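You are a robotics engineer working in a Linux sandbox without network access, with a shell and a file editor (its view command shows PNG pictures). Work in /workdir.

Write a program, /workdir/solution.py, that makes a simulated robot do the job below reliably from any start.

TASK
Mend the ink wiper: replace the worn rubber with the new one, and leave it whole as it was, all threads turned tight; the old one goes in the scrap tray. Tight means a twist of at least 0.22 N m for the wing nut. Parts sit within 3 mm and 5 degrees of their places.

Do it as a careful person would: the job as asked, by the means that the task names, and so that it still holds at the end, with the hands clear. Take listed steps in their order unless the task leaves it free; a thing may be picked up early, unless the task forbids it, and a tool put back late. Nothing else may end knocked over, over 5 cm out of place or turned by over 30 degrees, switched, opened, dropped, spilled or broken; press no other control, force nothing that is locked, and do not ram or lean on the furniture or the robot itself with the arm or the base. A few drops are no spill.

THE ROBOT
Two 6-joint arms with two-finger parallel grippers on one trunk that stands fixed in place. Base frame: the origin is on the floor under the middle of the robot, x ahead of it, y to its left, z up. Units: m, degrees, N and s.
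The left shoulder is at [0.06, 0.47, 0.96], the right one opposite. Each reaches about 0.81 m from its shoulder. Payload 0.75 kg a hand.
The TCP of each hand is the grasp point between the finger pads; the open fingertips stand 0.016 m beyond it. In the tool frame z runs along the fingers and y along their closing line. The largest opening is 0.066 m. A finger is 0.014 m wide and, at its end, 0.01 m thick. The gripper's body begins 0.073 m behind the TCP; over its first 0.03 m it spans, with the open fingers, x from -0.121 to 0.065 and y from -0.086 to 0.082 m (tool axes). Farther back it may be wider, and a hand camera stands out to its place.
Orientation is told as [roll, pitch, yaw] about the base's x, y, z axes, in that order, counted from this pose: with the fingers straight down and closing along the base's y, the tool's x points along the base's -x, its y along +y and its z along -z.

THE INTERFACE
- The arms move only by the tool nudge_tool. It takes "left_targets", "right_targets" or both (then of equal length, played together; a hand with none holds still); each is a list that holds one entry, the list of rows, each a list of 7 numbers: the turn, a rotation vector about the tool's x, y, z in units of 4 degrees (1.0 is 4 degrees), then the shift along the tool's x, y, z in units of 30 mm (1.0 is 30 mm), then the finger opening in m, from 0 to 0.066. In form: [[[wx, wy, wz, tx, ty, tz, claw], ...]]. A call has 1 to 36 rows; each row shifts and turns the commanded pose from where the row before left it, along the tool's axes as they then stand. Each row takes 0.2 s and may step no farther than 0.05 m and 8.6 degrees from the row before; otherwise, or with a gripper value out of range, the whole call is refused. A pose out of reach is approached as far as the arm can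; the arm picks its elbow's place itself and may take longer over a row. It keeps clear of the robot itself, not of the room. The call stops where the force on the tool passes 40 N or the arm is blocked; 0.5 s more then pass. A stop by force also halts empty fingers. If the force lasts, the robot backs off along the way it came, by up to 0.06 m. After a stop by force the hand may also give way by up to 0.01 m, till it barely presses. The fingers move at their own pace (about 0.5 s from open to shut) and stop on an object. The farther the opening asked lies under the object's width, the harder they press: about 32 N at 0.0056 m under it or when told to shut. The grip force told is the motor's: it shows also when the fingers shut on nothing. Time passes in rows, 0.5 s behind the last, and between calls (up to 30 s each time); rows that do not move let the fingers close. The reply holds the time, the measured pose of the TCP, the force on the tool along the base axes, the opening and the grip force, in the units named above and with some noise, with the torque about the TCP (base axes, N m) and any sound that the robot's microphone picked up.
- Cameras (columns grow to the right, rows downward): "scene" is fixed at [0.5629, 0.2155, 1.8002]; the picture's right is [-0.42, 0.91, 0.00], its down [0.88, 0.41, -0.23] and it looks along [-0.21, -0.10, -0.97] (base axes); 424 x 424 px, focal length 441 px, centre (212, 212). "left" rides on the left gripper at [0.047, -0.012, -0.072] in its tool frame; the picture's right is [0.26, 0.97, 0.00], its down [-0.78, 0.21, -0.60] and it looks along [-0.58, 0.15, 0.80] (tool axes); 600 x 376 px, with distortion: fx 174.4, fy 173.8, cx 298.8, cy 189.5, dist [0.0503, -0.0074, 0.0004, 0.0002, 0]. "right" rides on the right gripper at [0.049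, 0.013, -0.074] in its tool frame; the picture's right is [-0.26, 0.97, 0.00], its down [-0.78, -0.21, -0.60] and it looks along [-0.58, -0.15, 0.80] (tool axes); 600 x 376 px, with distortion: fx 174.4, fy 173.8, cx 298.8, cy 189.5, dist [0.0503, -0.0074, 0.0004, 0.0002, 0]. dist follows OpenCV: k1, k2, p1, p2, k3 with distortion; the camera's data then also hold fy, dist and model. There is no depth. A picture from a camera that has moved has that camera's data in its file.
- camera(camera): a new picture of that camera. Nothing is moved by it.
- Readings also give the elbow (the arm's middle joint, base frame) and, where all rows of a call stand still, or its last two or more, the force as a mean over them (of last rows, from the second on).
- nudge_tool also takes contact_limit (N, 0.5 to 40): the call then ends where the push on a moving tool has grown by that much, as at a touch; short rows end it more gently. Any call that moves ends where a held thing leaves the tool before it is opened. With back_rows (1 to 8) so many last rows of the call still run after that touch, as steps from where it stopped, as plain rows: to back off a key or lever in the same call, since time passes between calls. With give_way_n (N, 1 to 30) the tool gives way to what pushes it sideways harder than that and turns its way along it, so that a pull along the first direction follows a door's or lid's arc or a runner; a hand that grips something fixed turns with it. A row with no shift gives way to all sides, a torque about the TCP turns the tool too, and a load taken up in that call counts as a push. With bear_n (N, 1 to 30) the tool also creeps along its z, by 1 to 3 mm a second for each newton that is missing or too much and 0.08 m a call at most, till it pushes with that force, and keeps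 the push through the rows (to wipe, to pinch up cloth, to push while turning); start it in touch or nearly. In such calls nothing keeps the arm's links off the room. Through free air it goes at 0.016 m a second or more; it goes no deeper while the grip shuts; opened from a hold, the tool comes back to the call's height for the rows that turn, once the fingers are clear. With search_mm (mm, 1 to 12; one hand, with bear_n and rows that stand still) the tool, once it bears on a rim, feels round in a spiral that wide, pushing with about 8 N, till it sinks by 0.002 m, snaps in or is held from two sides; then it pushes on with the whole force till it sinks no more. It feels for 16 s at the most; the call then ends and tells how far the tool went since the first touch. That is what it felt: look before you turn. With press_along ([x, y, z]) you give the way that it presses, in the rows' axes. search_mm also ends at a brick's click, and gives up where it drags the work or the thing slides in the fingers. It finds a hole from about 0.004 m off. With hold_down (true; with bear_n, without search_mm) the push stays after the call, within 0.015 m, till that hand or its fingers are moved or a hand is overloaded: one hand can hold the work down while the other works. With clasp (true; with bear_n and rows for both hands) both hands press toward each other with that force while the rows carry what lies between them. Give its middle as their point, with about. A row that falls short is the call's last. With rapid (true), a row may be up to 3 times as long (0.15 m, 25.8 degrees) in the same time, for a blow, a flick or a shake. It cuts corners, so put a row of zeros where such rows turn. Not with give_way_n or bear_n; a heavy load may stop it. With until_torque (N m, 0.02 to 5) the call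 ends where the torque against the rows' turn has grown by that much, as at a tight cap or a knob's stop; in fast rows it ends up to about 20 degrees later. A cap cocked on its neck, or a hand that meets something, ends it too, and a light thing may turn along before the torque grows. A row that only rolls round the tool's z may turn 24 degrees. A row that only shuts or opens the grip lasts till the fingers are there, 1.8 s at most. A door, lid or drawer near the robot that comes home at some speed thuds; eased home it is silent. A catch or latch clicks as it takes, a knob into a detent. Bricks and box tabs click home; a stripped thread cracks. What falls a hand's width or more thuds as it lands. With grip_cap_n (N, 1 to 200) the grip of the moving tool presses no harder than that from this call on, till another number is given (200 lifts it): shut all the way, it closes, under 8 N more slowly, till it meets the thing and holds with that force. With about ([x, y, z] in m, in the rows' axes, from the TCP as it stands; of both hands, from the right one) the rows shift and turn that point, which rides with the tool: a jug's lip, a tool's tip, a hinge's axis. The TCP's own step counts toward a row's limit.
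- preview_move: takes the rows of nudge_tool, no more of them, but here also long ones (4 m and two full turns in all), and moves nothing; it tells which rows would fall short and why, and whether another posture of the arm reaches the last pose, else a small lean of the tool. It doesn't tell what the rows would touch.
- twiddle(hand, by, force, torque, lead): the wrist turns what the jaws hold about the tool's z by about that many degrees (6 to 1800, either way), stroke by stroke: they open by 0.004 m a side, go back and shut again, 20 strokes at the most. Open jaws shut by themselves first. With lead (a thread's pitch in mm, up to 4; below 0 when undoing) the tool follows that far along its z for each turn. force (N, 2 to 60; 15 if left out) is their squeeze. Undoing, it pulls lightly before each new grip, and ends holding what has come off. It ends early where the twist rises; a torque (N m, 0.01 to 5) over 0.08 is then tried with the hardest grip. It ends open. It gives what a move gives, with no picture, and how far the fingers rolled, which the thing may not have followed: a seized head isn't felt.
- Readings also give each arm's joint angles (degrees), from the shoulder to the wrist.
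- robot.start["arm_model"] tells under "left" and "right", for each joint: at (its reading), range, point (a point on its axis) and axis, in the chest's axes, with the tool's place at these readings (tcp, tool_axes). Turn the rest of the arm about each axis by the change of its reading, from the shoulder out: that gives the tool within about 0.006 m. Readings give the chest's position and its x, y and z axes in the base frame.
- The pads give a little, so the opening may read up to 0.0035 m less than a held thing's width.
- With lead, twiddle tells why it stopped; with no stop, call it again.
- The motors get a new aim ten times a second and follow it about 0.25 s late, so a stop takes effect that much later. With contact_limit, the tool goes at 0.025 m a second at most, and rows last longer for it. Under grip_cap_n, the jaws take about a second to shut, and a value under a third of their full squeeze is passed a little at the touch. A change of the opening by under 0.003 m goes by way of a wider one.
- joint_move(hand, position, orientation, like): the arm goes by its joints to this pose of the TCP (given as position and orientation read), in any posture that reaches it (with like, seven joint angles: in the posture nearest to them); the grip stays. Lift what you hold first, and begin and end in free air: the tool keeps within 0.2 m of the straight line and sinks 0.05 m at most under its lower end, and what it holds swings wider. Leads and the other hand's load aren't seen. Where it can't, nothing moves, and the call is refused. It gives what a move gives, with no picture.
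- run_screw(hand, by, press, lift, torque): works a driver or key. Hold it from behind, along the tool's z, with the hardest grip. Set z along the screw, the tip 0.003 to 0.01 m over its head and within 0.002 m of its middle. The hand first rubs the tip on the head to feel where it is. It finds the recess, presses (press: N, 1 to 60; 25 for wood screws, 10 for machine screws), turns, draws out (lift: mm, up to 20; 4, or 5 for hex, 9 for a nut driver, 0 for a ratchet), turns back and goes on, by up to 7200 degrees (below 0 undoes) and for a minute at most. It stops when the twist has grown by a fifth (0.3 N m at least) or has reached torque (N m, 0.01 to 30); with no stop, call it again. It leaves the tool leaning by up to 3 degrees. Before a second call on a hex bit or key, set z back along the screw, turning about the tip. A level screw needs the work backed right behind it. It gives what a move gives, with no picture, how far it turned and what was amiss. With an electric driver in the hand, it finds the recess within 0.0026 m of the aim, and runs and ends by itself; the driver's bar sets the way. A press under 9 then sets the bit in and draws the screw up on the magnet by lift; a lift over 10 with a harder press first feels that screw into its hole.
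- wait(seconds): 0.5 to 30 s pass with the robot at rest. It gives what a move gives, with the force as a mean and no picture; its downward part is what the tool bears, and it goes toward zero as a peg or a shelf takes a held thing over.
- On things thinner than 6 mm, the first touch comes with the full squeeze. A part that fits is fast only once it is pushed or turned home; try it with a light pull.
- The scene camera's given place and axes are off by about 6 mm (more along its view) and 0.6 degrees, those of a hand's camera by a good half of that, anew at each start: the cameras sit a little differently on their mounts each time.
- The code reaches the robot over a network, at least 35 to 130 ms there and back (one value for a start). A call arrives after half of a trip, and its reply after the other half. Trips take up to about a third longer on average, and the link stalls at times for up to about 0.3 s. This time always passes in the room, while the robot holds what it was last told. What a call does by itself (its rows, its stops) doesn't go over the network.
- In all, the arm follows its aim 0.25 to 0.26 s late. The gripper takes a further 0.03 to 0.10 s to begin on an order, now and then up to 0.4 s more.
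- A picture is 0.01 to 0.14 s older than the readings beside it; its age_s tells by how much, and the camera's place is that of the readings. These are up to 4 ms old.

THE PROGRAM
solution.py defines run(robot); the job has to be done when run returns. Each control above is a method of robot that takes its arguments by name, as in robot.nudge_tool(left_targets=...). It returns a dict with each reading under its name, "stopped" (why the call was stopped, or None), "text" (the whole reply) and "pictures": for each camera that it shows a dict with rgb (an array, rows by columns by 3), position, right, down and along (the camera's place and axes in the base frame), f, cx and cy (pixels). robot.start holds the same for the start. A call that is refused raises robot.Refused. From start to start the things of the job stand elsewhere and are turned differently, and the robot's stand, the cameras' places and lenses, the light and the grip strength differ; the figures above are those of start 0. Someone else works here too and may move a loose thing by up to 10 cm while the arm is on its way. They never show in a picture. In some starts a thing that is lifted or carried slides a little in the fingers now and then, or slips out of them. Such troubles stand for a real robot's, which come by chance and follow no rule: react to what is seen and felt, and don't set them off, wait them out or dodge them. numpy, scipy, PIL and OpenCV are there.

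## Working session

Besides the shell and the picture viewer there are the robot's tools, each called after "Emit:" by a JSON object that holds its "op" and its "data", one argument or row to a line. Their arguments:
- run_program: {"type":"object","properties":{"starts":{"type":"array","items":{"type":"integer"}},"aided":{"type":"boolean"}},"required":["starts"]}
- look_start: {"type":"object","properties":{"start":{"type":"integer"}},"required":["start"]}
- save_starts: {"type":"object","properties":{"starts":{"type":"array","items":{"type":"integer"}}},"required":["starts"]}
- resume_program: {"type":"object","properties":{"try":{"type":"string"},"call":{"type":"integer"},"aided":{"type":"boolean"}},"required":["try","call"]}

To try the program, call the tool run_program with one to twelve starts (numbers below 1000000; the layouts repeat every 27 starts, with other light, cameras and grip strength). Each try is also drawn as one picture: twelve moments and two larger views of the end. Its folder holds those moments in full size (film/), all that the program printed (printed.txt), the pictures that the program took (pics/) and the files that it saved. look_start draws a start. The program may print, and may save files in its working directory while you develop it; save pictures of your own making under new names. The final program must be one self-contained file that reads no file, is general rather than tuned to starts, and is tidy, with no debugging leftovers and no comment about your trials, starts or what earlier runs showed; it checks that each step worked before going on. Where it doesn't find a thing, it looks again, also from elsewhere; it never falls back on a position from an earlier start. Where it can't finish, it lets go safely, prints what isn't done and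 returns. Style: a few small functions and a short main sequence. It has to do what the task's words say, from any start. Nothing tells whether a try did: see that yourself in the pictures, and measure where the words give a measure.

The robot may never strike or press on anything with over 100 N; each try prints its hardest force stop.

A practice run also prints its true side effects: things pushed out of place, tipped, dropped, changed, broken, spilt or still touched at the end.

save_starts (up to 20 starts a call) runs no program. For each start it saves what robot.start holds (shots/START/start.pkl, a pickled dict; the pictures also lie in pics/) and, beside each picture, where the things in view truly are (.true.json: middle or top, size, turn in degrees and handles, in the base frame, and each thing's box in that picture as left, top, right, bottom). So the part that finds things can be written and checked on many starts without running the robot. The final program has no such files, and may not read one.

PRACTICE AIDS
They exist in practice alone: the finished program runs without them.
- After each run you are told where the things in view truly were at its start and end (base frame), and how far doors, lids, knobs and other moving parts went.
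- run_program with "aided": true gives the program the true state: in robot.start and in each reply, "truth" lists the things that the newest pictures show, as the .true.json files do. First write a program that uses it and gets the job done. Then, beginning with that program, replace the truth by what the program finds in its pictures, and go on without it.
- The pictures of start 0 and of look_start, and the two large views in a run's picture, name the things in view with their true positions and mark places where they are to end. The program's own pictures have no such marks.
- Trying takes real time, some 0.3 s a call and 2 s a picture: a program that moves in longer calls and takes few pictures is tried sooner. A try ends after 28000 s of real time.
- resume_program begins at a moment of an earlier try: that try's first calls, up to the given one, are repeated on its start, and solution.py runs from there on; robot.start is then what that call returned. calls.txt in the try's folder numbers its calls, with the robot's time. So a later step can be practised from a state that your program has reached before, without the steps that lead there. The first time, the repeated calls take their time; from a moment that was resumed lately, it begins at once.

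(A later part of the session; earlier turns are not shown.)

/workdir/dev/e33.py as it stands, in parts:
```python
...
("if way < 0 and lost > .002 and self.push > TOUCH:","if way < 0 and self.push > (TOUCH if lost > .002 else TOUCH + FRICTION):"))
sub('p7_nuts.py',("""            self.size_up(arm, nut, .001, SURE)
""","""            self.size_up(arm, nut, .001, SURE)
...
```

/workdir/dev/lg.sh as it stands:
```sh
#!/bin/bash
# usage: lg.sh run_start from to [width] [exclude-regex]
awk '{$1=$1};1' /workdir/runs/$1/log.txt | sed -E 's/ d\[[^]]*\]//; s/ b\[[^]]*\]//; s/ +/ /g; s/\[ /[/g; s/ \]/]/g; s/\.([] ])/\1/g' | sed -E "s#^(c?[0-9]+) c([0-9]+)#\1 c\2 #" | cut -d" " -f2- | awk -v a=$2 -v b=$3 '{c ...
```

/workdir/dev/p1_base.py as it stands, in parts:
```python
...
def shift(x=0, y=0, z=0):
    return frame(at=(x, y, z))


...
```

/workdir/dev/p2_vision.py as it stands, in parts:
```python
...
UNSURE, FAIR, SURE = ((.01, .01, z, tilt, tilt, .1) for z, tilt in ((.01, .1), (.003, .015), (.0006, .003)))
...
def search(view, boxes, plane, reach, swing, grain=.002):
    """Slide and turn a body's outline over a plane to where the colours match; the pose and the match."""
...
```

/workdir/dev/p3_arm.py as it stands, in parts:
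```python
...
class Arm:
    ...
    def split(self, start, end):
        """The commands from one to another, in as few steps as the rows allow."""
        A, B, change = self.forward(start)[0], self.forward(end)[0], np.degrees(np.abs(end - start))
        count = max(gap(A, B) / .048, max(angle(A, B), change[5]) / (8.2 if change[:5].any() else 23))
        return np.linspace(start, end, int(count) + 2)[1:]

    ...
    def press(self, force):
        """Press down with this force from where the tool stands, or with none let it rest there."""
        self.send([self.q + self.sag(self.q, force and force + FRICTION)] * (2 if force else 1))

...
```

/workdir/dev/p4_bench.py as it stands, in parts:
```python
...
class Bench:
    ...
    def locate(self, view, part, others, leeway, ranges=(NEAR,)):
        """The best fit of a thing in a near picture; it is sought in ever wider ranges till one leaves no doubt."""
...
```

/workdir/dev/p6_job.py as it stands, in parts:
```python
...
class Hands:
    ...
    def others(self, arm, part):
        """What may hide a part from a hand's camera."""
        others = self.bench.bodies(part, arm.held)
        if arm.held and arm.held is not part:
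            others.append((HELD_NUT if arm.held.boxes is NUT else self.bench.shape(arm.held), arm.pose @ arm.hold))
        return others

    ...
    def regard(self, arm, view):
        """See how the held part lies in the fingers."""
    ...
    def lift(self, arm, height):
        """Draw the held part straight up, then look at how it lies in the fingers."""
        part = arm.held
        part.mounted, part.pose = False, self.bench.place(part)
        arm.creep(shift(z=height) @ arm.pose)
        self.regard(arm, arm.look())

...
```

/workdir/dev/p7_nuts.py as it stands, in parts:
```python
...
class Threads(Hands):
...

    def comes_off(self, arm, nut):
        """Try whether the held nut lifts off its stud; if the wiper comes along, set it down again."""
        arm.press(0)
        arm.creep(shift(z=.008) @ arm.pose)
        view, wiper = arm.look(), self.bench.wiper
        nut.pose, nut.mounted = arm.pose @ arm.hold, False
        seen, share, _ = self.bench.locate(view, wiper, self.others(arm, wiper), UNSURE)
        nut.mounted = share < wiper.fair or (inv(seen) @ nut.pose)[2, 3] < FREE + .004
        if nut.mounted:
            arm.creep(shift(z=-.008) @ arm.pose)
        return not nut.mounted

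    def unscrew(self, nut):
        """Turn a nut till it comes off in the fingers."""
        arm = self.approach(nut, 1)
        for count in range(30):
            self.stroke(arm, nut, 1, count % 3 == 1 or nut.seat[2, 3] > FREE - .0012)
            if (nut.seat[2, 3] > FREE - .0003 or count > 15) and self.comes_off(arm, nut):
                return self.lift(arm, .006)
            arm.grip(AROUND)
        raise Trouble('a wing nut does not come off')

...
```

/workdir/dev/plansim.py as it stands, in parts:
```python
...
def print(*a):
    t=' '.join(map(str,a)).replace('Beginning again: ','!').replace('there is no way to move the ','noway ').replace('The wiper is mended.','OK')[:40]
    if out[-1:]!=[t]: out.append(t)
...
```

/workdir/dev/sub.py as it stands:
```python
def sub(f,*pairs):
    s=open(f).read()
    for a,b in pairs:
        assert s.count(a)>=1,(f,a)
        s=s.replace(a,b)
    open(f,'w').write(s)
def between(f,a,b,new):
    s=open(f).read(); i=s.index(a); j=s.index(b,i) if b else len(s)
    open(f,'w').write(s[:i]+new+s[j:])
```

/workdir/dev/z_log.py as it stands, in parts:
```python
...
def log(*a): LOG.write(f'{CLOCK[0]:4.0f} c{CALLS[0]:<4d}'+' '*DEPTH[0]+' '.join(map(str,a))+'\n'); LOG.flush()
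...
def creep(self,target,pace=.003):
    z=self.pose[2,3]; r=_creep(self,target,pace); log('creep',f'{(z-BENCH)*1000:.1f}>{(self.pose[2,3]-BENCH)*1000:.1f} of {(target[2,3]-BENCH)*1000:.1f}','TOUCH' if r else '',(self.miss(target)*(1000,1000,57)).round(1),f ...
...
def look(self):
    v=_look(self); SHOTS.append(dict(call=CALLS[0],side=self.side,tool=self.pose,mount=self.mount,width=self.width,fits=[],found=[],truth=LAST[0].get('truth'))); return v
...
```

Emit:
{"op": "run_program", "data": {
  "starts": [32,34,38,39,40,46,49,86,88,96,99,107],
  "aided": true
}}

```text
start 32: the program ran to its end; ended at 1835 s after 1603 calls; force stops 0; side effects: none; picture: runs/032_start32/film.png
truly, at the start (base frame, m): wiper handle middle [0.568, 0.133, 0.767], turned -88.0 degrees; new rubber middle [0.444, 0.167, 0.754], turned 103.0 degrees; clamp bar middle [0.545, 0.132, 0.772], turned -88.0 degrees; wing nut middle [0.543, 0.187, 0.785], turned -88.0 degrees; wing nut middle [0.547, 0.078, 0.785], turned -88.0 degrees; worn rubber middle [0.533, 0.132, 0.764], turned -88.0 degrees; tray top [0.515, -0.12, 0.754], turned -95.0 degrees; scrap tray middle [0.515, -0.12, 0.765], turned -95.0 degrees; spares board middle [0.487, 0.402, 0.759], turned -93.0 degrees; cord offcut middle [0.611, -0.282, 0.752]; jar lid middle [0.664, -0.326, 0.813], turned -90.0 degrees
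truly, at the end (base frame, m): wiper handle middle [0.565, 0.133, 0.767], turned -86.0 degrees; new rubber middle [0.53, 0.131, 0.764], turned -86.0 degrees; clamp bar middle [0.541, 0.131, 0.772], turned -86.0 degrees; wing nut middle [0.537, 0.186, 0.785], turned 114.0 degrees; wing nut middle [0.546, 0.077, 0.785], turned -166.0 degrees; worn rubber middle [0.519, -0.118, 0.758], turned -6.0 degrees; tray top [0.515, -0.12, 0.754], turned -95.0 degrees; cardboard sheet middle [0.475, -0.44, 0.752], turned -90.0 degrees; spares board middle [0.475, 0.409, 0.759], turned -96.0 degrees; masking tape wad middle [0.594, -0.479, 0.759], turned -138.0 degrees
Beginning again: dropped on purpose
Beginning again: dropped on purpose
Beginning again: the right arm was stopped: stopped in row 5 (right hand): the held thing left the tool; the commanded pose is now the measured one
Beginning again: dropped on purpose
The wiper is mended.

start 34: the program ran to its end; ended at 1629 s after 1200 calls; force stops 0; side effects: none; picture: runs/032_start34/film.png
truly, at the start (base frame, m): wiper handle middle [0.503, 0.075, 0.767], turned -103.0 degrees; new rubber middle [0.51, 0.34, 0.77], turned 22.0 degrees; clamp bar middle [0.48, 0.08, 0.772], turned -103.0 degrees; wing nut middle [0.492, 0.134, 0.785], turned -103.0 degrees; wing nut middle [0.467, 0.027, 0.785], turned -103.0 degrees; worn rubber middle [0.469, 0.083, 0.764], turned -103.0 degrees; tray top [0.59, -0.094, 0.754], turned -89.0 degrees; scrap tray middle [0.59, -0.094, 0.765], turned -89.0 degrees; spares board middle [0.549, 0.382, 0.759], turned -107.0 degrees; rubber band middle [0.609, -0.281, 0.751], turned -90.0 degrees
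truly, at the end (base frame, m): wiper handle middle [0.486, 0.089, 0.767], turned -100.0 degrees; new rubber middle [0.674, 0.231, 0.758], turned -59.0 degrees; clamp bar middle [0.614, 0.162, 0.754], turned -31.0 degrees; wing nut middle [0.463, 0.24, 0.759], turned -10.0 degrees; wing nut middle [0.544, 0.363, 0.767], turned -1.0 degrees; worn rubber middle [0.488, 0.097, 0.785], turned -91.0 degrees; tray top [0.59, -0.094, 0.754], turned -89.0 degrees; cardboard sheet middle [0.525, -0.44, 0.752], turned -90.0 degrees; spares board middle [0.55, 0.382, 0.759], turned -107.0 degrees
Beginning again: the left arm was stopped: stopped in row 1 (left hand): the held thing left the tool; the commanded pose is now the measured one
Beginning again: dropped on purpose
Beginning again: the left arm was stopped: stopped in row 7 (left hand): the held thing left the tool; the commanded pose is now the measured one
Beginning again: there is no way to move the worn rubber
Beginning again: there is no way to move the worn rubber
Beginning again: there is no way to move the worn rubber
Beginning again: there is no way to move the worn rubber
Beginning again: there is no way to move the worn rubber
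Beginning again: there is no way to move the worn rubber
Beginning again: there is no way to move the worn rubber
Beginning again: there is no way to move the wing nut
Beginning again: there is no way to move the worn rubber
Stopped: the work on the worn rubber keeps failing. Not done: remove worn rubber, fit new rubber, fit clamp bar, fasten wing nut, fasten wing nut, throw_out worn rubber

start 38: the program ran to its end; ended at 1480 s after 1238 calls; force stops 0; side effects: none; picture: runs/032_start38/film.png
truly, at the start (base frame, m): wiper handle middle [0.521, 0.087, 0.767], turned -110.0 degrees; new rubber middle [0.478, 0.326, 0.762], turned -179.0 degrees; clamp bar middle [0.499, 0.095, 0.772], turned -110.0 degrees; wing nut middle [0.517, 0.146, 0.785], turned -110.0 degrees; wing nut middle [0.48, 0.043, 0.785], turned -110.0 degrees; worn rubber middle [0.488, 0.099, 0.764], turned -110.0 degrees; tray top [0.522, -0.165, 0.754], turned -77.0 degrees; scrap tray middle [0.522, -0.165, 0.765], turned -77.0 degrees; spares board middle [0.486, 0.349, 0.759], turned -104.0 degrees; rubber band middle [0.558, -0.331, 0.751], turned -90.0 degrees; cord offcut middle [0.611, -0.332, 0.752]
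truly, at the end (base frame, m): wiper handle middle [0.41, 0.052, 0.767], turned -95.0 degrees; new rubber middle [0.375, 0.055, 0.764], turned -95.0 degrees; clamp bar middle [0.387, 0.054, 0.772], turned -95.0 degrees; wing nut middle [0.483, 0.151, 0.759], turned 2.0 degrees; wing nut middle [0.57, -0.244, 0.759], turned 2.0 degrees; worn rubber middle [0.519, -0.163, 0.758], turned -166.0 degrees; tray top [0.522, -0.165, 0.754], turned -77.0 degrees; cardboard sheet middle [0.475, -0.49, 0.752], turned -90.0 degrees; spares board middle [0.486, 0.349, 0.759], turned -104.0 degrees; bottle cap middle [0.654, -0.503, 0.89], turned -162.0 degrees; rubber band middle [0.586, -0.513, 0.752], turned -90.0 degrees; masking tape wad middle [0.594, -0.529, 0.759], turned -138.0 degrees; cardboard disc middle [0.583, -0.46, 0.751], turned -90.0 degrees; rubber band middle [0.58, -0.405, 0.754], turned -90.0 degrees; rubber band middle [0.582, -0.401, 0.752], turned -90.0 degrees; rubber band middle [0.589, -0.4, 0.755], turned -90.0 degrees
Beginning again: dropped on purpose
Beginning again: the right arm was stopped: stopped in row 12 (right hand): the held thing left the tool; the commanded pose is now the measured one
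Beginning again: the fingers did not close on the worn rubber
Beginning again: the wing nut is not where it was
Beginning again: there is no way to move the wing nut
Beginning again: there is no way to move the wing nut
Beginning again: there is no way to move the wing nut
Beginning again: the wing nut was not found
Beginning again: there is no way to move the wing nut
Beginning again: there is no way to move the wing nut
Beginning again: there is no way to move the wing nut
Beginning again: the wing nut was not found
Beginning again: there is no way to move the wing nut
Stopped: the work on the wing nut keeps failing. Not done: fasten wing nut, fasten wing nut, throw_out worn rubber

start 39: the program ran to its end; ended at 365 s after 321 calls; force stops 0; side effects: sq tray was pushed out of place; picture: runs/032_start39/film.png
truly, at the start (base frame, m): wiper handle middle [0.435, -0.047, 0.767], turned -43.0 degrees; new rubber middle [0.288, 0.116, 0.764], turned 91.0 degrees; clamp bar middle [0.42, -0.064, 0.772], turned -43.0 degrees; wing nut middle [0.379, -0.027, 0.785], turned -43.0 degrees; wing nut middle [0.46, -0.102, 0.785], turned -43.0 degrees; worn rubber middle [0.412, -0.073, 0.764], turned -43.0 degrees; tray top [0.416, -0.328, 0.754], turned -81.0 degrees; spares board middle [0.369, 0.217, 0.759], turned -93.0 degrees; scrap tray middle [0.416, -0.328, 0.765], turned -81.0 degrees; foam offcut middle [0.635, 0.194, 0.752]; flowered cloth middle [0.643, 0.261, 0.753]; cord offcut middle [0.511, -0.482, 0.752]; jar lid middle [0.564, -0.526, 0.813], turned -90.0 degrees
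truly, at the end (base frame, m): wiper handle middle [0.524, -0.25, 0.767], turned -164.0 degrees; new rubber middle [0.288, 0.116, 0.764], turned 91.0 degrees; clamp bar middle [0.517, -0.228, 0.772], turned -164.0 degrees; wing nut middle [0.57, -0.213, 0.791], turned 128.0 degrees; wing nut middle [0.464, -0.243, 0.785], turned -164.0 degrees; worn rubber middle [0.514, -0.217, 0.764], turned -164.0 degrees; tray top [0.417, -0.406, 0.754], turned -105.0 degrees; cardboard sheet middle [0.375, -0.64, 0.752], turned -90.0 degrees; masking tape wad middle [0.432, -0.615, 0.758], turned -115.0 degrees; scrap tray middle [0.417, -0.406, 0.765], turned -105.0 degrees; rubber band middle [0.458, -0.497, 0.751], turned -78.0 degrees; bottle cap middle [0.554, -0.653, 0.89], turned -162.0 degrees; rubber band middle [0.48, -0.555, 0.754], turned -90.0 degrees; rubber band middle [0.482, -0.551, 0.752], turned -90.0 degrees; rubber band middle [0.489, -0.55, 0.755], turned -90.0 degrees; rubber band middle [0.488, -0.549, 0.751], turned -90.0 degrees
Beginning again: the wing nut met something on its way down
Beginning again: the wing nut met something on its way down
Beginning again: the wing nut met something on its way down
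Beginning again: the wing nut met something on its way down
Beginning again: the wing nut met something on its way down
Beginning again: the wing nut met something on its way down
Beginning again: the wing nut met something on its way down
Beginning again: the wing nut met something on its way down
Beginning again: the wing nut met something on its way down
Beginning again: the wing nut met something on its way down
Stopped: the work on the wing nut keeps failing. Not done: put_by wing nut, put_by wing nut, put_by clamp bar, remove worn rubber, fit new rubber, fit clamp bar, fasten wing nut, fasten wing nut, throw_out worn rubber
While withdrawing: the wing nut met something on its way down

start 40: the program ran to its end; ended at 1977 s after 1669 calls; force stops 0; side effects: none; picture: runs/032_start40/film.png
truly, at the start (base frame, m): wiper handle middle [0.461, 0.078, 0.767], turned -77.0 degrees; new rubber middle [0.542, 0.386, 0.762], turned -16.0 degrees; clamp bar middle [0.438, 0.073, 0.772], turned -77.0 degrees; wing nut middle [0.425, 0.126, 0.785], turned -77.0 degrees; wing nut middle [0.451, 0.019, 0.785], turned -77.0 degrees; worn rubber middle [0.427, 0.07, 0.764], turned -77.0 degrees; tray top [0.54, -0.128, 0.754], turned -105.0 degrees; spares board middle [0.473, 0.368, 0.759], turned -101.0 degrees; foam offcut middle [0.735, 0.394, 0.752]; scrap tray middle [0.54, -0.128, 0.765], turned -105.0 degrees; flowered cloth middle [0.743, 0.461, 0.753]; cloth scrap middle [0.626, 0.558, 0.751]
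truly, at the end (base frame, m): wiper handle middle [0.463, 0.08, 0.767], turned -75.0 degrees; new rubber middle [0.43, 0.071, 0.764], turned -75.0 degrees; clamp bar middle [0.441, 0.074, 0.772], turned -75.0 degrees; wing nut middle [0.427, 0.127, 0.785], turned 115.0 degrees; wing nut middle [0.455, 0.021, 0.785], turned -58.0 degrees; worn rubber middle [0.543, -0.129, 0.758], turned 172.0 degrees; tray top [0.54, -0.136, 0.754], turned -103.0 degrees; cardboard sheet middle [0.475, -0.44, 0.752], turned -90.0 degrees; spares board middle [0.473, 0.368, 0.759], turned -101.0 degrees; masking tape wad middle [0.532, -0.415, 0.758], turned -115.0 degrees; bottle cap middle [0.654, -0.453, 0.89], turned -162.0 degrees; masking tape wad middle [0.594, -0.479, 0.759], turned -138.0 degrees; cardboard disc middle [0.583, -0.41, 0.751], turned -90.0 degrees
Beginning again: dropped on purpose
Beginning again: dropped on purpose
Beginning again: dropped on purpose
Beginning again: dropped on purpose
Beginning again: dropped on purpose
Beginning again: dropped on purpose
The wiper is mended.

start 46: the program ran to its end; ended at 1777 s after 1573 calls; force stops 0; side effects: none; picture: runs/032_start46/film.png
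truly, at the start (base frame, m): wiper handle middle [0.455, 0.078, 0.767], turned -130.0 degrees; new rubber middle [0.399, 0.392, 0.769], turned 158.0 degrees; clamp bar middle [0.437, 0.093, 0.772], turned -130.0 degrees; wing nut middle [0.472, 0.136, 0.785], turned -130.0 degrees; wing nut middle [0.402, 0.051, 0.785], turned -130.0 degrees; worn rubber middle [0.428, 0.101, 0.764], turned -130.0 degrees; tray top [0.399, -0.182, 0.754], turned -79.0 degrees; scrap tray middle [0.399, -0.182, 0.765], turned -79.0 degrees; spares board middle [0.389, 0.344, 0.759], turned -82.0 degrees; rubber band middle [0.458, -0.331, 0.751], turned -90.0 degrees; jar lid middle [0.564, -0.376, 0.813], turned -90.0 degrees; pigment jar middle [0.564, -0.376, 0.784], turned -90.0 degrees; rubber band middle [0.489, -0.4, 0.755], turned -90.0 degrees; rubber band middle [0.488, -0.399, 0.751], turned -90.0 degrees; rubber band middle [0.482, -0.401, 0.752], turned -90.0 degrees; rubber band middle [0.48, -0.405, 0.754], turned -90.0 degrees
truly, at the end (base frame, m): wiper handle middle [0.447, 0.085, 0.767], turned -127.0 degrees; new rubber middle [0.419, 0.106, 0.764], turned 53.0 degrees; clamp bar middle [0.429, 0.099, 0.772], turned -127.0 degrees; wing nut middle [0.462, 0.143, 0.785], turned 171.0 degrees; wing nut middle [0.395, 0.055, 0.785], turned 161.0 degrees; worn rubber middle [0.406, -0.197, 0.758], turned -170.0 degrees; tray top [0.4, -0.187, 0.754], turned -79.0 degrees; cardboard sheet middle [0.375, -0.49, 0.752], turned -90.0 degrees; masking tape wad middle [0.432, -0.465, 0.758], turned -115.0 degrees; bottle cap middle [0.554, -0.503, 0.89], turned -162.0 degrees; spares board middle [0.389, 0.344, 0.759], turned -82.0 degrees; rubber band middle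 [0.486, -0.513, 0.752], turned -90.0 degrees; masking tape wad middle [0.494, -0.529, 0.759], turned -138.0 degrees; cardboard disc middle [0.483, -0.46, 0.751], turned -90.0 degrees; ink bottle middle [0.554, -0.503, 0.822], turned -162.0 degrees; rubber band middle [0.489, -0.4, 0.755], turned -90.0 degrees
Beginning again: dropped on purpose
Beginning again: dropped on purpose
Beginning again: dropped on purpose
Beginning again: the wiper is not where it was
Beginning again: the wiper is not where it was
Beginning again: dropped on purpose
Beginning again: dropped on purpose
The wiper is mended.

start 49: the program ran to its end; ended at 2632 s after 2296 calls; force stops 0; side effects: none; picture: runs/032_start49/film.png
truly, at the start (base frame, m): wiper handle middle [0.464, 0.04, 0.767], turned -71.0 degrees; new rubber middle [0.511, 0.267, 0.765], turned 92.0 degrees; clamp bar middle [0.442, 0.033, 0.772], turned -71.0 degrees; wing nut middle [0.425, 0.085, 0.785], turned -71.0 degrees; wing nut middle [0.46, -0.019, 0.785], turned -71.0 degrees; worn rubber middle [0.431, 0.029, 0.764], turned -71.0 degrees; tray top [0.476, -0.223, 0.754], turned -115.0 degrees; spares board middle [0.441, 0.28, 0.759], turned -98.0 degrees; scrap tray middle [0.476, -0.223, 0.765], turned -115.0 degrees; rubber band middle [0.508, -0.381, 0.751], turned -90.0 degrees; cloth scrap middle [0.576, 0.458, 0.751]; foam offcut middle [0.685, 0.294, 0.752]; flowered cloth middle [0.693, 0.361, 0.753]; cord offcut middle [0.561, -0.382, 0.752]
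truly, at the end (base frame, m): wiper handle middle [0.471, 0.037, 0.767], turned -67.0 degrees; new rubber middle [0.438, 0.024, 0.764], turned -67.0 degrees; clamp bar middle [0.449, 0.028, 0.772], turned -67.0 degrees; wing nut middle [0.428, 0.079, 0.785], turned 126.0 degrees; wing nut middle [0.471, -0.023, 0.785], turned 62.0 degrees; worn rubber middle [0.476, -0.227, 0.758], turned -26.0 degrees; tray top [0.472, -0.23, 0.754], turned -113.0 degrees; cardboard sheet middle [0.425, -0.54, 0.752], turned -90.0 degrees; masking tape wad middle [0.482, -0.515, 0.758], turned -115.0 degrees; bottle cap middle [0.604, -0.553, 0.89], turned -162.0 degrees; cardboard disc middle [0.533, -0.51, 0.751], turned -90.0 degrees; rubber band middle [0.53, -0.455, 0.754], turned -90.0 degrees; rubber band middle [0.536, -0.563, 0.752], turned -90.0 degrees; rubber band middle [0.532, -0.451, 0.752], turned -90.0 degrees; rubber band middle [0.539, -0.45, 0.755], turned -90.0 degrees; rubber band middle [0.508, -0.381, 0.751], turned -90.0 degrees
Beginning again: dropped on purpose
Beginning again: the right arm was stopped: stopped in row 1 (right hand): the held thing left the tool; the commanded pose is now the measured one
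Beginning again: dropped on purpose
Beginning again: the clamp bar is not where it was
Beginning again: the fingers did not close on the wing nut
The wiper is mended.

start 86: the program ran to its end; ended at 1687 s after 1096 calls; force stops 0; side effects: none; picture: runs/032_start86/film.png
truly, at the start (base frame, m): wiper handle middle [0.568, 0.133, 0.767], turned -88.0 degrees; new rubber middle [0.444, 0.167, 0.754], turned 103.0 degrees; clamp bar middle [0.545, 0.132, 0.772], turned -88.0 degrees; wing nut middle [0.543, 0.187, 0.785], turned -88.0 degrees; wing nut middle [0.547, 0.078, 0.785], turned -88.0 degrees; worn rubber middle [0.533, 0.132, 0.764], turned -88.0 degrees; tray top [0.515, -0.12, 0.754], turned -95.0 degrees; scrap tray middle [0.515, -0.12, 0.765], turned -95.0 degrees; spares board middle [0.487, 0.402, 0.759], turned -93.0 degrees; rubber band middle [0.559, -0.281, 0.751], turned -90.0 degrees; cord offcut middle [0.611, -0.282, 0.752]; rubber band middle [0.588, -0.349, 0.751], turned -90.0 degrees; jar lid middle [0.664, -0.326, 0.813], turned -90.0 degrees
truly, at the end (base frame, m): wiper handle middle [0.588, 0.241, 0.767], turned -115.0 degrees; new rubber middle [0.444, 0.167, 0.754], turned 103.0 degrees; clamp bar middle [0.561, 0.196, 0.772], turned -115.0 degrees; wing nut middle [0.513, 0.384, 0.767], turned 1.0 degrees; wing nut middle [0.438, 0.367, 0.767], turned 0.0 degrees; worn rubber middle [0.556, 0.256, 0.764], turned -115.0 degrees; tray top [0.515, -0.12, 0.754], turned -95.0 degrees; cardboard sheet middle [0.475, -0.44, 0.752], turned -90.0 degrees; spares board middle [0.487, 0.402, 0.759], turned -93.0 degrees; masking tape wad middle [0.594, -0.479, 0.759], turned -138.0 degrees
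Beginning again: dropped on purpose
Beginning again: the clamp bar was not found
Beginning again: the clamp bar was not found
Beginning again: the clamp bar was not found
Beginning again: the clamp bar was not found
Beginning again: the clamp bar was not found
Beginning again: the clamp bar was not found
Beginning again: the clamp bar was not found
Beginning again: the fingers met something over the worn rubber
Beginning again: the fingers met something over the worn rubber
Beginning again: the wiper is not where it was
Beginning again: the wiper is not where it was
Beginning again: the fingers met something over the worn rubber
Beginning again: the fingers met something over the worn rubber
Beginning again: the wiper is not where it was
Beginning again: the fingers met something over the worn rubber
Beginning again: the wiper is not where it was
Beginning again: the fingers met something over the worn rubber
Stopped: the work on the worn rubber keeps failing. Not done: remove worn rubber, fit new rubber, fit clamp bar, fasten wing nut, fasten wing nut, throw_out worn rubber

start 88: the program ran to its end; ended at 1792 s after 1593 calls; force stops 0; side effects: none; picture: runs/032_start88/film.png
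truly, at the start (base frame, m): wiper handle middle [0.503, 0.075, 0.767], turned -103.0 degrees; new rubber middle [0.51, 0.34, 0.77], turned 22.0 degrees; clamp bar middle [0.48, 0.08, 0.772], turned -103.0 degrees; wing nut middle [0.492, 0.134, 0.785], turned -103.0 degrees; wing nut middle [0.467, 0.027, 0.785], turned -103.0 degrees; worn rubber middle [0.468, 0.083, 0.764], turned -103.0 degrees; tray top [0.59, -0.094, 0.754], turned -89.0 degrees; spares board middle [0.549, 0.382, 0.759], turned -107.0 degrees; scrap tray middle [0.59, -0.094, 0.765], turned -89.0 degrees
truly, at the end (base frame, m): wiper handle middle [0.499, 0.079, 0.767], turned -100.0 degrees; new rubber middle [0.465, 0.085, 0.764], turned -100.0 degrees; clamp bar middle [0.476, 0.083, 0.772], turned -100.0 degrees; wing nut middle [0.485, 0.137, 0.785], turned 81.0 degrees; wing nut middle [0.467, 0.029, 0.785], turned 149.0 degrees; worn rubber middle [0.589, -0.082, 0.758], turned -175.0 degrees; tray top [0.59, -0.092, 0.754], turned -90.0 degrees; cardboard sheet middle [0.525, -0.44, 0.752], turned -90.0 degrees; masking tape wad middle [0.582, -0.415, 0.758], turned -115.0 degrees; spares board middle [0.549, 0.382, 0.759], turned -107.0 degrees
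Beginning again: dropped on purpose
Beginning again: dropped on purpose
Beginning again: dropped on purpose
The wiper is mended.

start 96: the program ran to its end; ended at 1855 s after 1489 calls; force stops 0; side effects: none; picture: runs/032_start96/film.png
truly, at the start (base frame, m): wiper handle middle [0.476, -0.076, 0.767], turned -106.0 degrees; new rubber middle [0.411, 0.22, 0.768], turned -121.0 degrees; clamp bar middle [0.454, -0.07, 0.772], turned -106.0 degrees; wing nut middle [0.469, -0.017, 0.785], turned -106.0 degrees; wing nut middle [0.439, -0.123, 0.785], turned -106.0 degrees; worn rubber middle [0.443, -0.067, 0.764], turned -106.0 degrees; tray top [0.43, -0.28, 0.754], turned -107.0 degrees; spares board middle [0.365, 0.225, 0.759], turned -94.0 degrees; scrap tray middle [0.43, -0.28, 0.765], turned -107.0 degrees; rubber band middle [0.458, -0.431, 0.751], turned -90.0 degrees; cord offcut middle [0.511, -0.432, 0.752]; foam offcut middle [0.635, 0.244, 0.752]; flowered cloth middle [0.643, 0.311, 0.753]
truly, at the end (base frame, m): wiper handle middle [0.477, -0.072, 0.767], turned -103.0 degrees; new rubber middle [0.443, -0.064, 0.764], turned 77.0 degrees; clamp bar middle [0.454, -0.067, 0.772], turned -103.0 degrees; wing nut middle [0.467, -0.013, 0.785], turned 72.0 degrees; wing nut middle [0.442, -0.121, 0.785], turned 81.0 degrees; worn rubber middle [0.428, -0.284, 0.758], turned 163.0 degrees; tray top [0.43, -0.28, 0.754], turned -107.0 degrees; cardboard sheet middle [0.375, -0.59, 0.752], turned -90.0 degrees; masking tape wad middle [0.432, -0.565, 0.758], turned -115.0 degrees; bottle cap middle [0.554, -0.603, 0.89], turned -162.0 degrees; rubber band middle [0.48, -0.505, 0.754], turned -90.0 degrees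; rubber band middle [0.458, -0.431, 0.751], turned -90.0 degrees; rubber band middle [0.482, -0.501, 0.752], turned -90.0 degrees; cardboard disc middle [0.483, -0.56, 0.751], turned -90.0 degrees; rubber band middle [0.488, -0.499, 0.751], turned -90.0 degrees; rubber band middle [0.486, -0.613, 0.752], turned -90.0 degrees
Beginning again: dropped on purpose
Beginning again: there is no way to move the clamp bar
Beginning again: dropped on purpose
Beginning again: dropped on purpose
The wiper is mended.

start 99: the program ran to its end; ended at 1792 s after 1493 calls; force stops 0; side effects: none; picture: runs/032_start99/film.png
truly, at the start (base frame, m): wiper handle middle [0.426, -0.118, 0.767], turned -103.0 degrees; new rubber middle [0.372, 0.15, 0.769], turned -117.0 degrees; clamp bar middle [0.403, -0.113, 0.772], turned -103.0 degrees; wing nut middle [0.415, -0.059, 0.785], turned -103.0 degrees; wing nut middle [0.391, -0.166, 0.785], turned -103.0 degrees; worn rubber middle [0.392, -0.11, 0.764], turned -103.0 degrees; tray top [0.399, -0.327, 0.754], turned -73.0 degrees; spares board middle [0.404, 0.185, 0.759], turned -96.0 degrees; scrap tray middle [0.399, -0.327, 0.765], turned -73.0 degrees; rubber band middle [0.458, -0.481, 0.751], turned -90.0 degrees; cord offcut middle [0.511, -0.482, 0.752]; foam offcut middle [0.635, 0.194, 0.752]; jar lid middle [0.564, -0.526, 0.813], turned -90.0 degrees; pigment jar middle [0.564, -0.526, 0.784], turned -90.0 degrees; flowered cloth middle [0.643, 0.261, 0.753]; rubber band middle [0.489, -0.55, 0.755], turned -90.0 degrees
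truly, at the end (base frame, m): wiper handle middle [0.396, -0.069, 0.767], turned -98.0 degrees; new rubber middle [0.362, -0.064, 0.764], turned -97.0 degrees; clamp bar middle [0.373, -0.066, 0.772], turned -97.0 degrees; wing nut middle [0.38, -0.012, 0.785], turned 81.0 degrees; wing nut middle [0.366, -0.121, 0.785], turned 78.0 degrees; worn rubber middle [0.305, -0.062, 0.754], turned -94.0 degrees; tray top [0.399, -0.327, 0.754], turned -73.0 degrees; cardboard sheet middle [0.375, -0.64, 0.752], turned -90.0 degrees; masking tape wad middle [0.432, -0.615, 0.758], turned -115.0 degrees; rubber band middle [0.458, -0.481, 0.751], turned -90.0 degrees; bottle cap middle [0.554, -0.653, 0.89], turned -162.0 degrees; rubber band middle [0.48, -0.555, 0.754], turned -90.0 degrees; rubber band middle [0.482, -0.551, 0.752], turned -90.0 degrees; rubber band middle [0.489, -0.55, 0.755], turned -90.0 degrees; rubber band middle [0.488, -0.549, 0.751], turned -90.0 degrees; scrap tray middle [0.399, -0.327, 0.765], turned -73.0 degrees
Beginning again: dropped on purpose
Beginning again: dropped on purpose
Beginning again: there is no way to move the worn rubber
Beginning again: dropped on purpose
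Beginning again: there is no way to move the worn rubber
Beginning again: there is no way to move the worn rubber
Beginning again: there is no way to move the worn rubber
Beginning again: there is no way to move the worn rubber
Beginning again: there is no way to move the worn rubber
Beginning again: there is no way to move the worn rubber
Beginning again: there is no way to move the worn rubber
Beginning again: there is no way to move the worn rubber
Beginning again: there is no way to move the worn rubber
Beginning again: there is no way to move the worn rubber
Stopped: the work on the worn rubber keeps failing. Not done: throw_out worn rubber

start 107: the program ran to its end; ended at 1776 s after 1561 calls; force stops 0; side effects: none; picture: runs/032_start107/film.png
truly, at the start (base frame, m): wiper handle middle [0.505, -0.136, 0.767], turned -120.0 degrees; new rubber middle [0.402, 0.089, 0.772], turned -105.0 degrees; clamp bar middle [0.485, -0.125, 0.772], turned -120.0 degrees; wing nut middle [0.512, -0.077, 0.785], turned -120.0 degrees; wing nut middle [0.457, -0.172, 0.785], turned -120.0 degrees; worn rubber middle [0.475, -0.119, 0.764], turned -120.0 degrees; tray top [0.429, -0.32, 0.754], turned -97.0 degrees; spares board middle [0.37, 0.161, 0.759], turned -85.0 degrees; scrap tray middle [0.429, -0.32, 0.765], turned -97.0 degrees; rubber band middle [0.458, -0.481, 0.751], turned -90.0 degrees; cord offcut middle [0.511, -0.482, 0.752]; jar lid middle [0.564, -0.526, 0.813], turned -90.0 degrees; foam offcut middle [0.635, 0.194, 0.752]; rubber band middle [0.489, -0.55, 0.755], turned -90.0 degrees; rubber band middle [0.48, -0.555, 0.754], turned -90.0 degrees; rubber band middle [0.482, -0.551, 0.752], turned -90.0 degrees
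truly, at the end (base frame, m): wiper handle middle [0.506, -0.134, 0.767], turned -116.0 degrees; new rubber middle [0.476, -0.118, 0.764], turned -116.0 degrees; clamp bar middle [0.485, -0.124, 0.772], turned -117.0 degrees; wing nut middle [0.51, -0.074, 0.785], turned 63.0 degrees; wing nut middle [0.461, -0.173, 0.785], turned -137.0 degrees; worn rubber middle [0.428, -0.324, 0.758], turned 175.0 degrees; tray top [0.428, -0.324, 0.754], turned -95.0 degrees; cardboard sheet middle [0.375, -0.64, 0.752], turned -90.0 degrees; masking tape wad middle [0.432, -0.615, 0.758], turned -115.0 degrees; rubber band middle [0.458, -0.481, 0.751], turned -90.0 degrees; bottle cap middle [0.554, -0.653, 0.89], turned -162.0 degrees; rubber band middle [0.48, -0.555, 0.754], turned -90.0 degrees; rubber band middle [0.482, -0.551, 0.752], turned -90.0 degrees; rubber band middle [0.489, -0.55, 0.755], turned -90.0 degrees; rubber band middle [0.488, -0.549, 0.751], turned -90.0 degrees; cardboard disc middle [0.483, -0.61, 0.751], turned -90.0 degrees
Beginning again: dropped on purpose
Beginning again: dropped on purpose
Beginning again: dropped on purpose
Beginning again: the right arm was stopped: stopped in row 1 (right hand): the held thing left the tool; the commanded pose is now the measured one
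The wiper is mended.
```

```bash
cd /workdir/dev; grep -n "comes_off\|TROUBLE" /workdir/runs/032_start39/log.txt | head -5 | cut -c1-170; ./lg.sh 032_start39 130 215 170 'XXX' | tail -48
```

```text
52: 193 c158  comes_off -> True [-55.2  -0.8  40.6  -0.7  -0.2 -27.4] true [-54.1   0.6  45.  -29. ]t2 [55.8  0.7 37.   0. ]t2
58: 208 c166  TROUBLE the wing nut met something on its way down
65: 226 c181  TROUBLE the wing nut met something on its way down
71: 241 c197  TROUBLE the wing nut met something on its way down
78: 257 c212  TROUBLE the wing nut met something on its way down
c131  wind -> False roll 154 z 30.9 w32.4 T-0.06 F[-1.5, -1.8, 10.8]
c135  locate wiper [0 0.3 0 -0 0.1 0.1] s0.92 n135 k2
c135  size_up -> [30.9 -26.9] fit z 30.8 s0.78 true [-55.1 -0.3 40 -27]t0 [54.7 0.3 35 0]t0
c137  creep 54.4>52.1 of 52.9 [-0.1 0 0] tilt1.3
c141  wind -> False roll 153 z 31.4 w32.5 T0.0 F[1.9, 2.7, 10.7]
c145  locate wiper [0.3 -0.3 -0.2 -0 0 -0] s0.92 n269 k2
c145  size_up -> [31.4 153.1] fit z 31.3 s0.79 true [-55.1 -0.3 41 153]t0 [54.7 0.3 35 1]t0
c147  creep 51.6>52.8 of 53.4 [0.3 0.4 -0.1] tilt1.7
c151  wind -> False roll 153 z 31.9 w32.6 T-0.02 F[-1.0, -1.1, 6.9]
c157  creep 53.0>61.6 of 61.0 [0.5 0.2 0.1] tilt0.6
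c158  locate wiper [-1.3 -2.5 2.8 -1.2 1.2 1.3] s0.72 n193 k2
c158  comes_off -> True [-55.2 -0.8 40.6 -0.7 -0.2 -27.4] true [-54.1 0.6 45 -29]t2 [55.8 0.7 37 0]t2
c160  creep 61.6>67.0 of 67.6 [0.1 0.3 0.1] tilt0.1
c161  regard [0 0 0 0 0 0] s0.34 n340 k1 rel [-55 -1.1 46 -0.8 -0.2 -27.5] true [-53.3 1.3 50 -30]t3 [55.8 0.7 39 0]t3
c161  leg right g0.0 [343.1 -225 750 0] False
c161  lay right
c166  creep 49.9>44.6 of 8.0 TOUCH [-0 0.1 0.4] tilt0.6
c166  TROUBLE the wing nut met something on its way down
c166  free_hands
c175  creep 44.6>69.1 of 68.6 [0 -0.8 0.3] tilt0.8
c176  survey
c177  leg right g0.0 [538.1 -210 750 135] False
c177  lay right
c181  creep 44.9>43.3 of 8.0 TOUCH [-2.6 1.9 0.2] tilt0.6
c181  TROUBLE the wing nut met something on its way down
c181  free_hands
c191  creep 43.3>68.9 of 67.3 [0.2 0.3 0.1] tilt0.5
c192  leg right g0.0 [568.1 -270 750 90] False
c192  lay right
c197  creep 44.2>43.5 of 8.0 TOUCH [-3.4 0.7 0.5] tilt1.0
c197  TROUBLE the wing nut met something on its way down
c197  free_hands
c207  creep 43.5>67.6 of 67.5 [-0.2 0.3 0.1] tilt0.2
c208  survey
c209  leg right g0.0 [403.1 -210 750 0] False
c209  lay right
c212  creep 43.5>43.6 of 8.0 TOUCH [-3.5 -1.2 0.1] tilt1.1
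c212  TROUBLE the wing nut met something on its way down
c212  free_hands
```

```bash
cd /workdir/dev; cat > an71.py <<'E'
import glob,re,numpy as np
np.set_printoptions(suppress=True,precision=1,linewidth=200)
F={True:[],False:[]}
for d in sorted(glob.glob('/workdir/runs/03[0-2]_*')):
    L=open(d+'/log.txt').read().split('\n'); z=None
    for k,l in enumerate(L):
        m=re.search(r'wind -> \w+ roll (-?\d+) z ([\d.]+)',l)
        if m: z=float(m[2]); roll=int(m[1])
        if 'comes_off ->' in l:
            j=max(i for i in range(k) if 'locate wiper' in L[i]); w=np.array(re.search(r'\[(.*?)\]',L[j])[1].split(),float); s=float(re.search(r' s([\d.]+)',L[j])[1])
            rel=np.array(re.search(r'\[(.*?)\]',l)[1].split(),float); rise=w[2]-rel[0]*np.radians(w[4])
            F['True' in l].append((z,rise,s,roll,d[-11:]))
for k in F:
  for sg in (1,-1):
    a=np.array([f[:3] for f in F[k] if f[3]*sg>0]); 
    if len(a): print(k,sg,len(a),'count',np.percentile(a[:,0],[0,5,50,95,100]),'rise',np.sort(a[:,1])[[0,1,2,len(a)//2,-3,-2,-1]] if len(a)>3 else a[:,1],'share',np.percentile(a[:,2],[0,5,50])*100)
print(sorted(f[0] for f in F[True] if f[3]>0)); print(sorted(f[0] for f in F[False] if f[3]>0))
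E
python an71.py
```

```text
True 1 55 count [30.6 31.8 32.5 32.5 32.5] rise [-2.3 -2.2 -1.8 -0.6  0.8  0.9  4. ] share [60.  63.7 76. ]
True -1 15 count [31.1 31.1 31.1 31.3 31.4] rise [-1.5 -1.1 -1.  -0.4  0.2  0.3  0.3] share [61.  63.1 71. ]
False 1 45 count [31.7 31.9 32.  32.  32. ] rise [ 5.4  6.8  6.8  8.2 10.8 11.4 11.8] share [56.  59.6 75. ]
False -1 46 count [31.1 31.1 31.1 31.4 31.4] rise [ 6.3  6.9  7.2  9.1 11.5 12.  12.3] share [53.  56.  76.5]
[30.6, 31.7, 31.7, 31.8, 31.9, 32.0, 32.0, 32.1, 32.1, 32.1, 32.2, 32.3, 32.4, 32.4, 32.4, 32.4, 32.4, 32.4, 32.4, 32.4, 32.4, 32.4, 32.4, 32.4, 32.4, 32.4, 32.4, 32.5, 32.5, 32.5, 32.5, 32.5, 32.5, 32.5, 32.5, 32.5, 32.5, 32.5, 32.5, 32.5, 32.5, 32.5, 32.5, 32.5, 32.5, 32.5, 32.5, 32.5, 32.5, 32.5, 32.5, 32.5, 32.5, 32.5, 32.5]
[31.7, 31.8, 31.9, 31.9, 31.9, 31.9, 31.9, 31.9, 31.9, 31.9, 31.9, 31.9, 31.9, 31.9, 31.9, 31.9, 32.0, 32.0, 32.0, 32.0, 32.0, 32.0, 32.0, 32.0, 32.0, 32.0, 32.0, 32.0, 32.0, 32.0, 32.0, 32.0, 32.0, 32.0, 32.0, 32.0, 32.0, 32.0, 32.0, 32.0, 32.0, 32.0, 32.0, 32.0, 32.0]
```

```bash
cd /workdir/dev; python - <<'E'
from sub import *
between('p7_nuts.py',"    def comes_off(","    def unscrew(",'''    def comes_off(self, arm, nut):
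        """Try whether the held nut lifts off its stud; if the wiper comes along, set it down again."""
        arm.press(0)
        start, wiper = arm.pose, self.bench.wiper
        for rise in (.007, .015):
            arm.creep(shift(z=rise) @ start)
            nut.pose, nut.mounted = arm.pose @ arm.hold, False
            seen, share, _ = self.bench.locate(arm.look(), wiper, self.others(arm, wiper), UNSURE)
            if share < wiper.fair or ((seen - wiper.pose) @ nut.seat)[2, 3] > .003:
                nut.mounted = True
                arm.creep(start)
                return False
        return True

''')
sub('p7_nuts.py',("return self.lift(arm, .006)","return self.regard(arm, arm.look())"))
E
grep -n "=====\|TROUBLE\|CHAOS" /workdir/runs/032_start38/log.txt | cut -c1-120 | head -30
```

```text
1:   0 c0   ===== true_up wiper
12:  38 c26  ===== put_by wing nut0
80: 280 c240 ===== put_by wing nut1
145: 500 c429 ===== put_by clamp bar
161: 547 c476  CHAOS drop clamp bar [-37.5  40.   72.3   0.9   0.2  -7. ]
162: 550 c480  TROUBLE dropped on purpose
186: 619 c537 ===== remove worn rubber
204: 665 c579  TROUBLE the right arm was stopped: stopped in row 12 (right hand): the held thing left the tool; the comm
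220: 713 c611  TROUBLE the fingers did not close on the worn rubber
247: 790 c687 ===== fit new rubber
279: 868 c766 ===== fit clamp bar
311: 947 c843 ===== fasten wing nut0
320: 959 c852  TROUBLE the wing nut is not where it was
415:1204 c1042 TROUBLE the wing nut was not found
509:1450 c1219 TROUBLE the wing nut was not found
```

```bash
cd /workdir/dev; ./lg.sh 032_start38 843 935 190 'creep|release|closed' | head -50; grep -n "leg \|lay " /workdir/runs/032_start38/log.txt | head -6 | cut -c1-120
```

```text
c843  locate clamp bar [-0.3 -0.2 0.7 0.3 0.5 0.4] s0.98 n188 k1 [378.2 57 768.5 -95.5] clamp[387 54 772]y-95.0t0
c843  locate wiper [-0.5 0.1 -1.1 0.4 -0.3 -0.2] s0.96 n273 k2
c843  relate -> True [1 0.2 19.5 0 1.2 0.5] true [0 0.7 22 0]t0
c843  ===== fasten wing nut0
c843  survey
c846  examine wing nut0
c848  locate wing nut0 [-0.1 0.9 0 0 0 -0] s0.79 n210 k1 [397.7 214.2 750 2.8] wing[405 208 759]y3.0t0 wing[523 -260 759]y2.0t0
c848  relate -> False [-157.5 2.9 0 0 0 98.9] true [-155 5.2 9 98]t0 [301 163.5 9 97]t0
c848  leg left g0.0 [384.1 112.6 782 65] True
c848  take left wing nut0 g0.0
c850  locate wing nut0 [-0.1 -0.3 0 0 0 -0] s0.79 n361 k1 [397.6 213.9 750 2.8] wing[405 208 759]y3.0t0 wing[523 -260 759]y2.0t0
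c852  locate wing nut0 [0 0 0 0 0 0] s0.00 n0 k5 [397.6 213.9 750 2.8] wing[483 151 759]y2.0t0 wing[523 -260 759]y2.0t0
c852  TROUBLE the wing nut is not where it was
c852  free_hands
c863  survey
c867  examine wing nut0
c869  locate wing nut0 [36.5 -128.6 0 0 0 80] s0.85 n174 k6 [440.5 87.3 750 82.8] wing[483 151 759]y2.0t0 wing[523 -260 759]y2.0t0
c869  locate wiper [-2.2 -2.2 -0.9 -0.6 -0.1 -0.5] s0.98 n142 k2
c869  relate -> False [-34.1 60.7 1.6 0.2 -0.9 179.3] true [-105 87.8 9 97]t0 [301 163.5 9 97]t0
c869  tight spots
c869  free_hands
c873  survey
c876  examine wing nut1
c878  locate wing nut1 [-3.3 0.3 -6.7 2.6 -0.1 0.6] s0.84 n210 k2 [515.6 -253 750 1.2] wing[483 151 759]y2.0t0 wing[523 -260 759]y2.0t0
c878  locate scrap tray [9.9 2.3 -4.7 2.9 0.5 0] s0.84 n494 k2 [523.3 -154.3 745.3 12.5] scrap[522 -165 765]y-77.0t0
c878  relate -> False [295.2 173.6 9.2 -1.1 -3.1 97.7] true [-105 87.8 9 97]t0 [301 163.5 9 97]t0
c878  leg right g0.0 [397.7 -255 750 135] False
c878  take right wing nut1 g0.0
c880  locate wing nut1 [0.9 0.8 -9.2 2.7 1.1 -1.1] s0.77 n338 k2 [516.6 -252.3 750 0.1] wing[483 151 759]y2.0t0 wing[523 -260 759]y2.0t0
c882  locate wing nut1 [1.1 0.1 0 0 0 0] s0.66 n477 k1 [517.7 -252.2 750 0.1] wing[483 151 759]y2.0t0 wing[523 -260 759]y2.0t0
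c904  regard [1.2 -0.4 0 -0 -0 -2.3] s0.50 n538 k1 rel [295.1 177.2 11.2 -0.3 0.1 94.2] true [-105 87.8 9 97]t0 [300.9 164.5 21 97]t4
c904  leg right g0.0 [397.7 -255 750 135] False
c904  lay right
c919  examine wing nut1
c921  locate wing nut1 [1.6 -2 0 0 0 2.8] s0.83 n242 k1 [398 -252.4 750 137.8] wing[483 151 759]y2.0t0 wing[406 -259 759]y140.0t0
c921  relate -> False [308.3 56.9 0 -0 -0 -125.7] true [-105 87.8 9 97]t0 [310.2 46.9 9 -125]t0
c921  examine wing nut0
c923  locate wing nut0 [-80.7 27.3 16.8 0.6 0.1 4] s0.37 n146 k10 [403.2 10.6 768 86.9] wing[483 151 759]y2.0t0 wing[406 -259 759]y140.0t0
c925  locate wing nut0 [70.6 -24.2 -2 0.4 0.5 -81.7] s0.36 n104 k10 [473.3 154.3 750 1.1] wing[483 151 759]y2.0t0 wing[406 -259 759]y140.0t0
c927  locate wing nut0 [-64.7 0.5 0.1 0.6 0.1 0] s0.66 n190 k6 [432 23.1 751.6 82.8] wing[483 151 759]y2.0t0 wing[406 -259 759]y140.0t0
c927  locate wiper [-0.3 1.1 -2.1 -1.9 0.1 1.1] s0.91 n419 k2
c927  relate -> False [32 57.7 5.7 -0.2 -3 178.3] true [-105 87.8 9 97]t0 [310.2 46.9 9 -125]t0
c927  tight spots
c927  free_hands
c931  survey
c934  examine wing nut1
14:  38 c27  wiper_leg left g0.4 [ 96.6 -60.6   0.    0.    0.    0. ]
17:  44 c29  wiper_leg left g0.4 [ 90.6 -73.5   0.    0.    0.    8. ]
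25:  68 c53  lay left 
72: 260 c221 leg left g0.0 [397.7 210.  750.    0. ] False
73: 260 c221 lay left 
136: 479 c410 leg right g0.0 [ 517.7 -255.   750.     0. ] False
```

```bash
cd /workdir/dev; python show.py 032_start38 869 923 925 927
```

```text
(no output)
```

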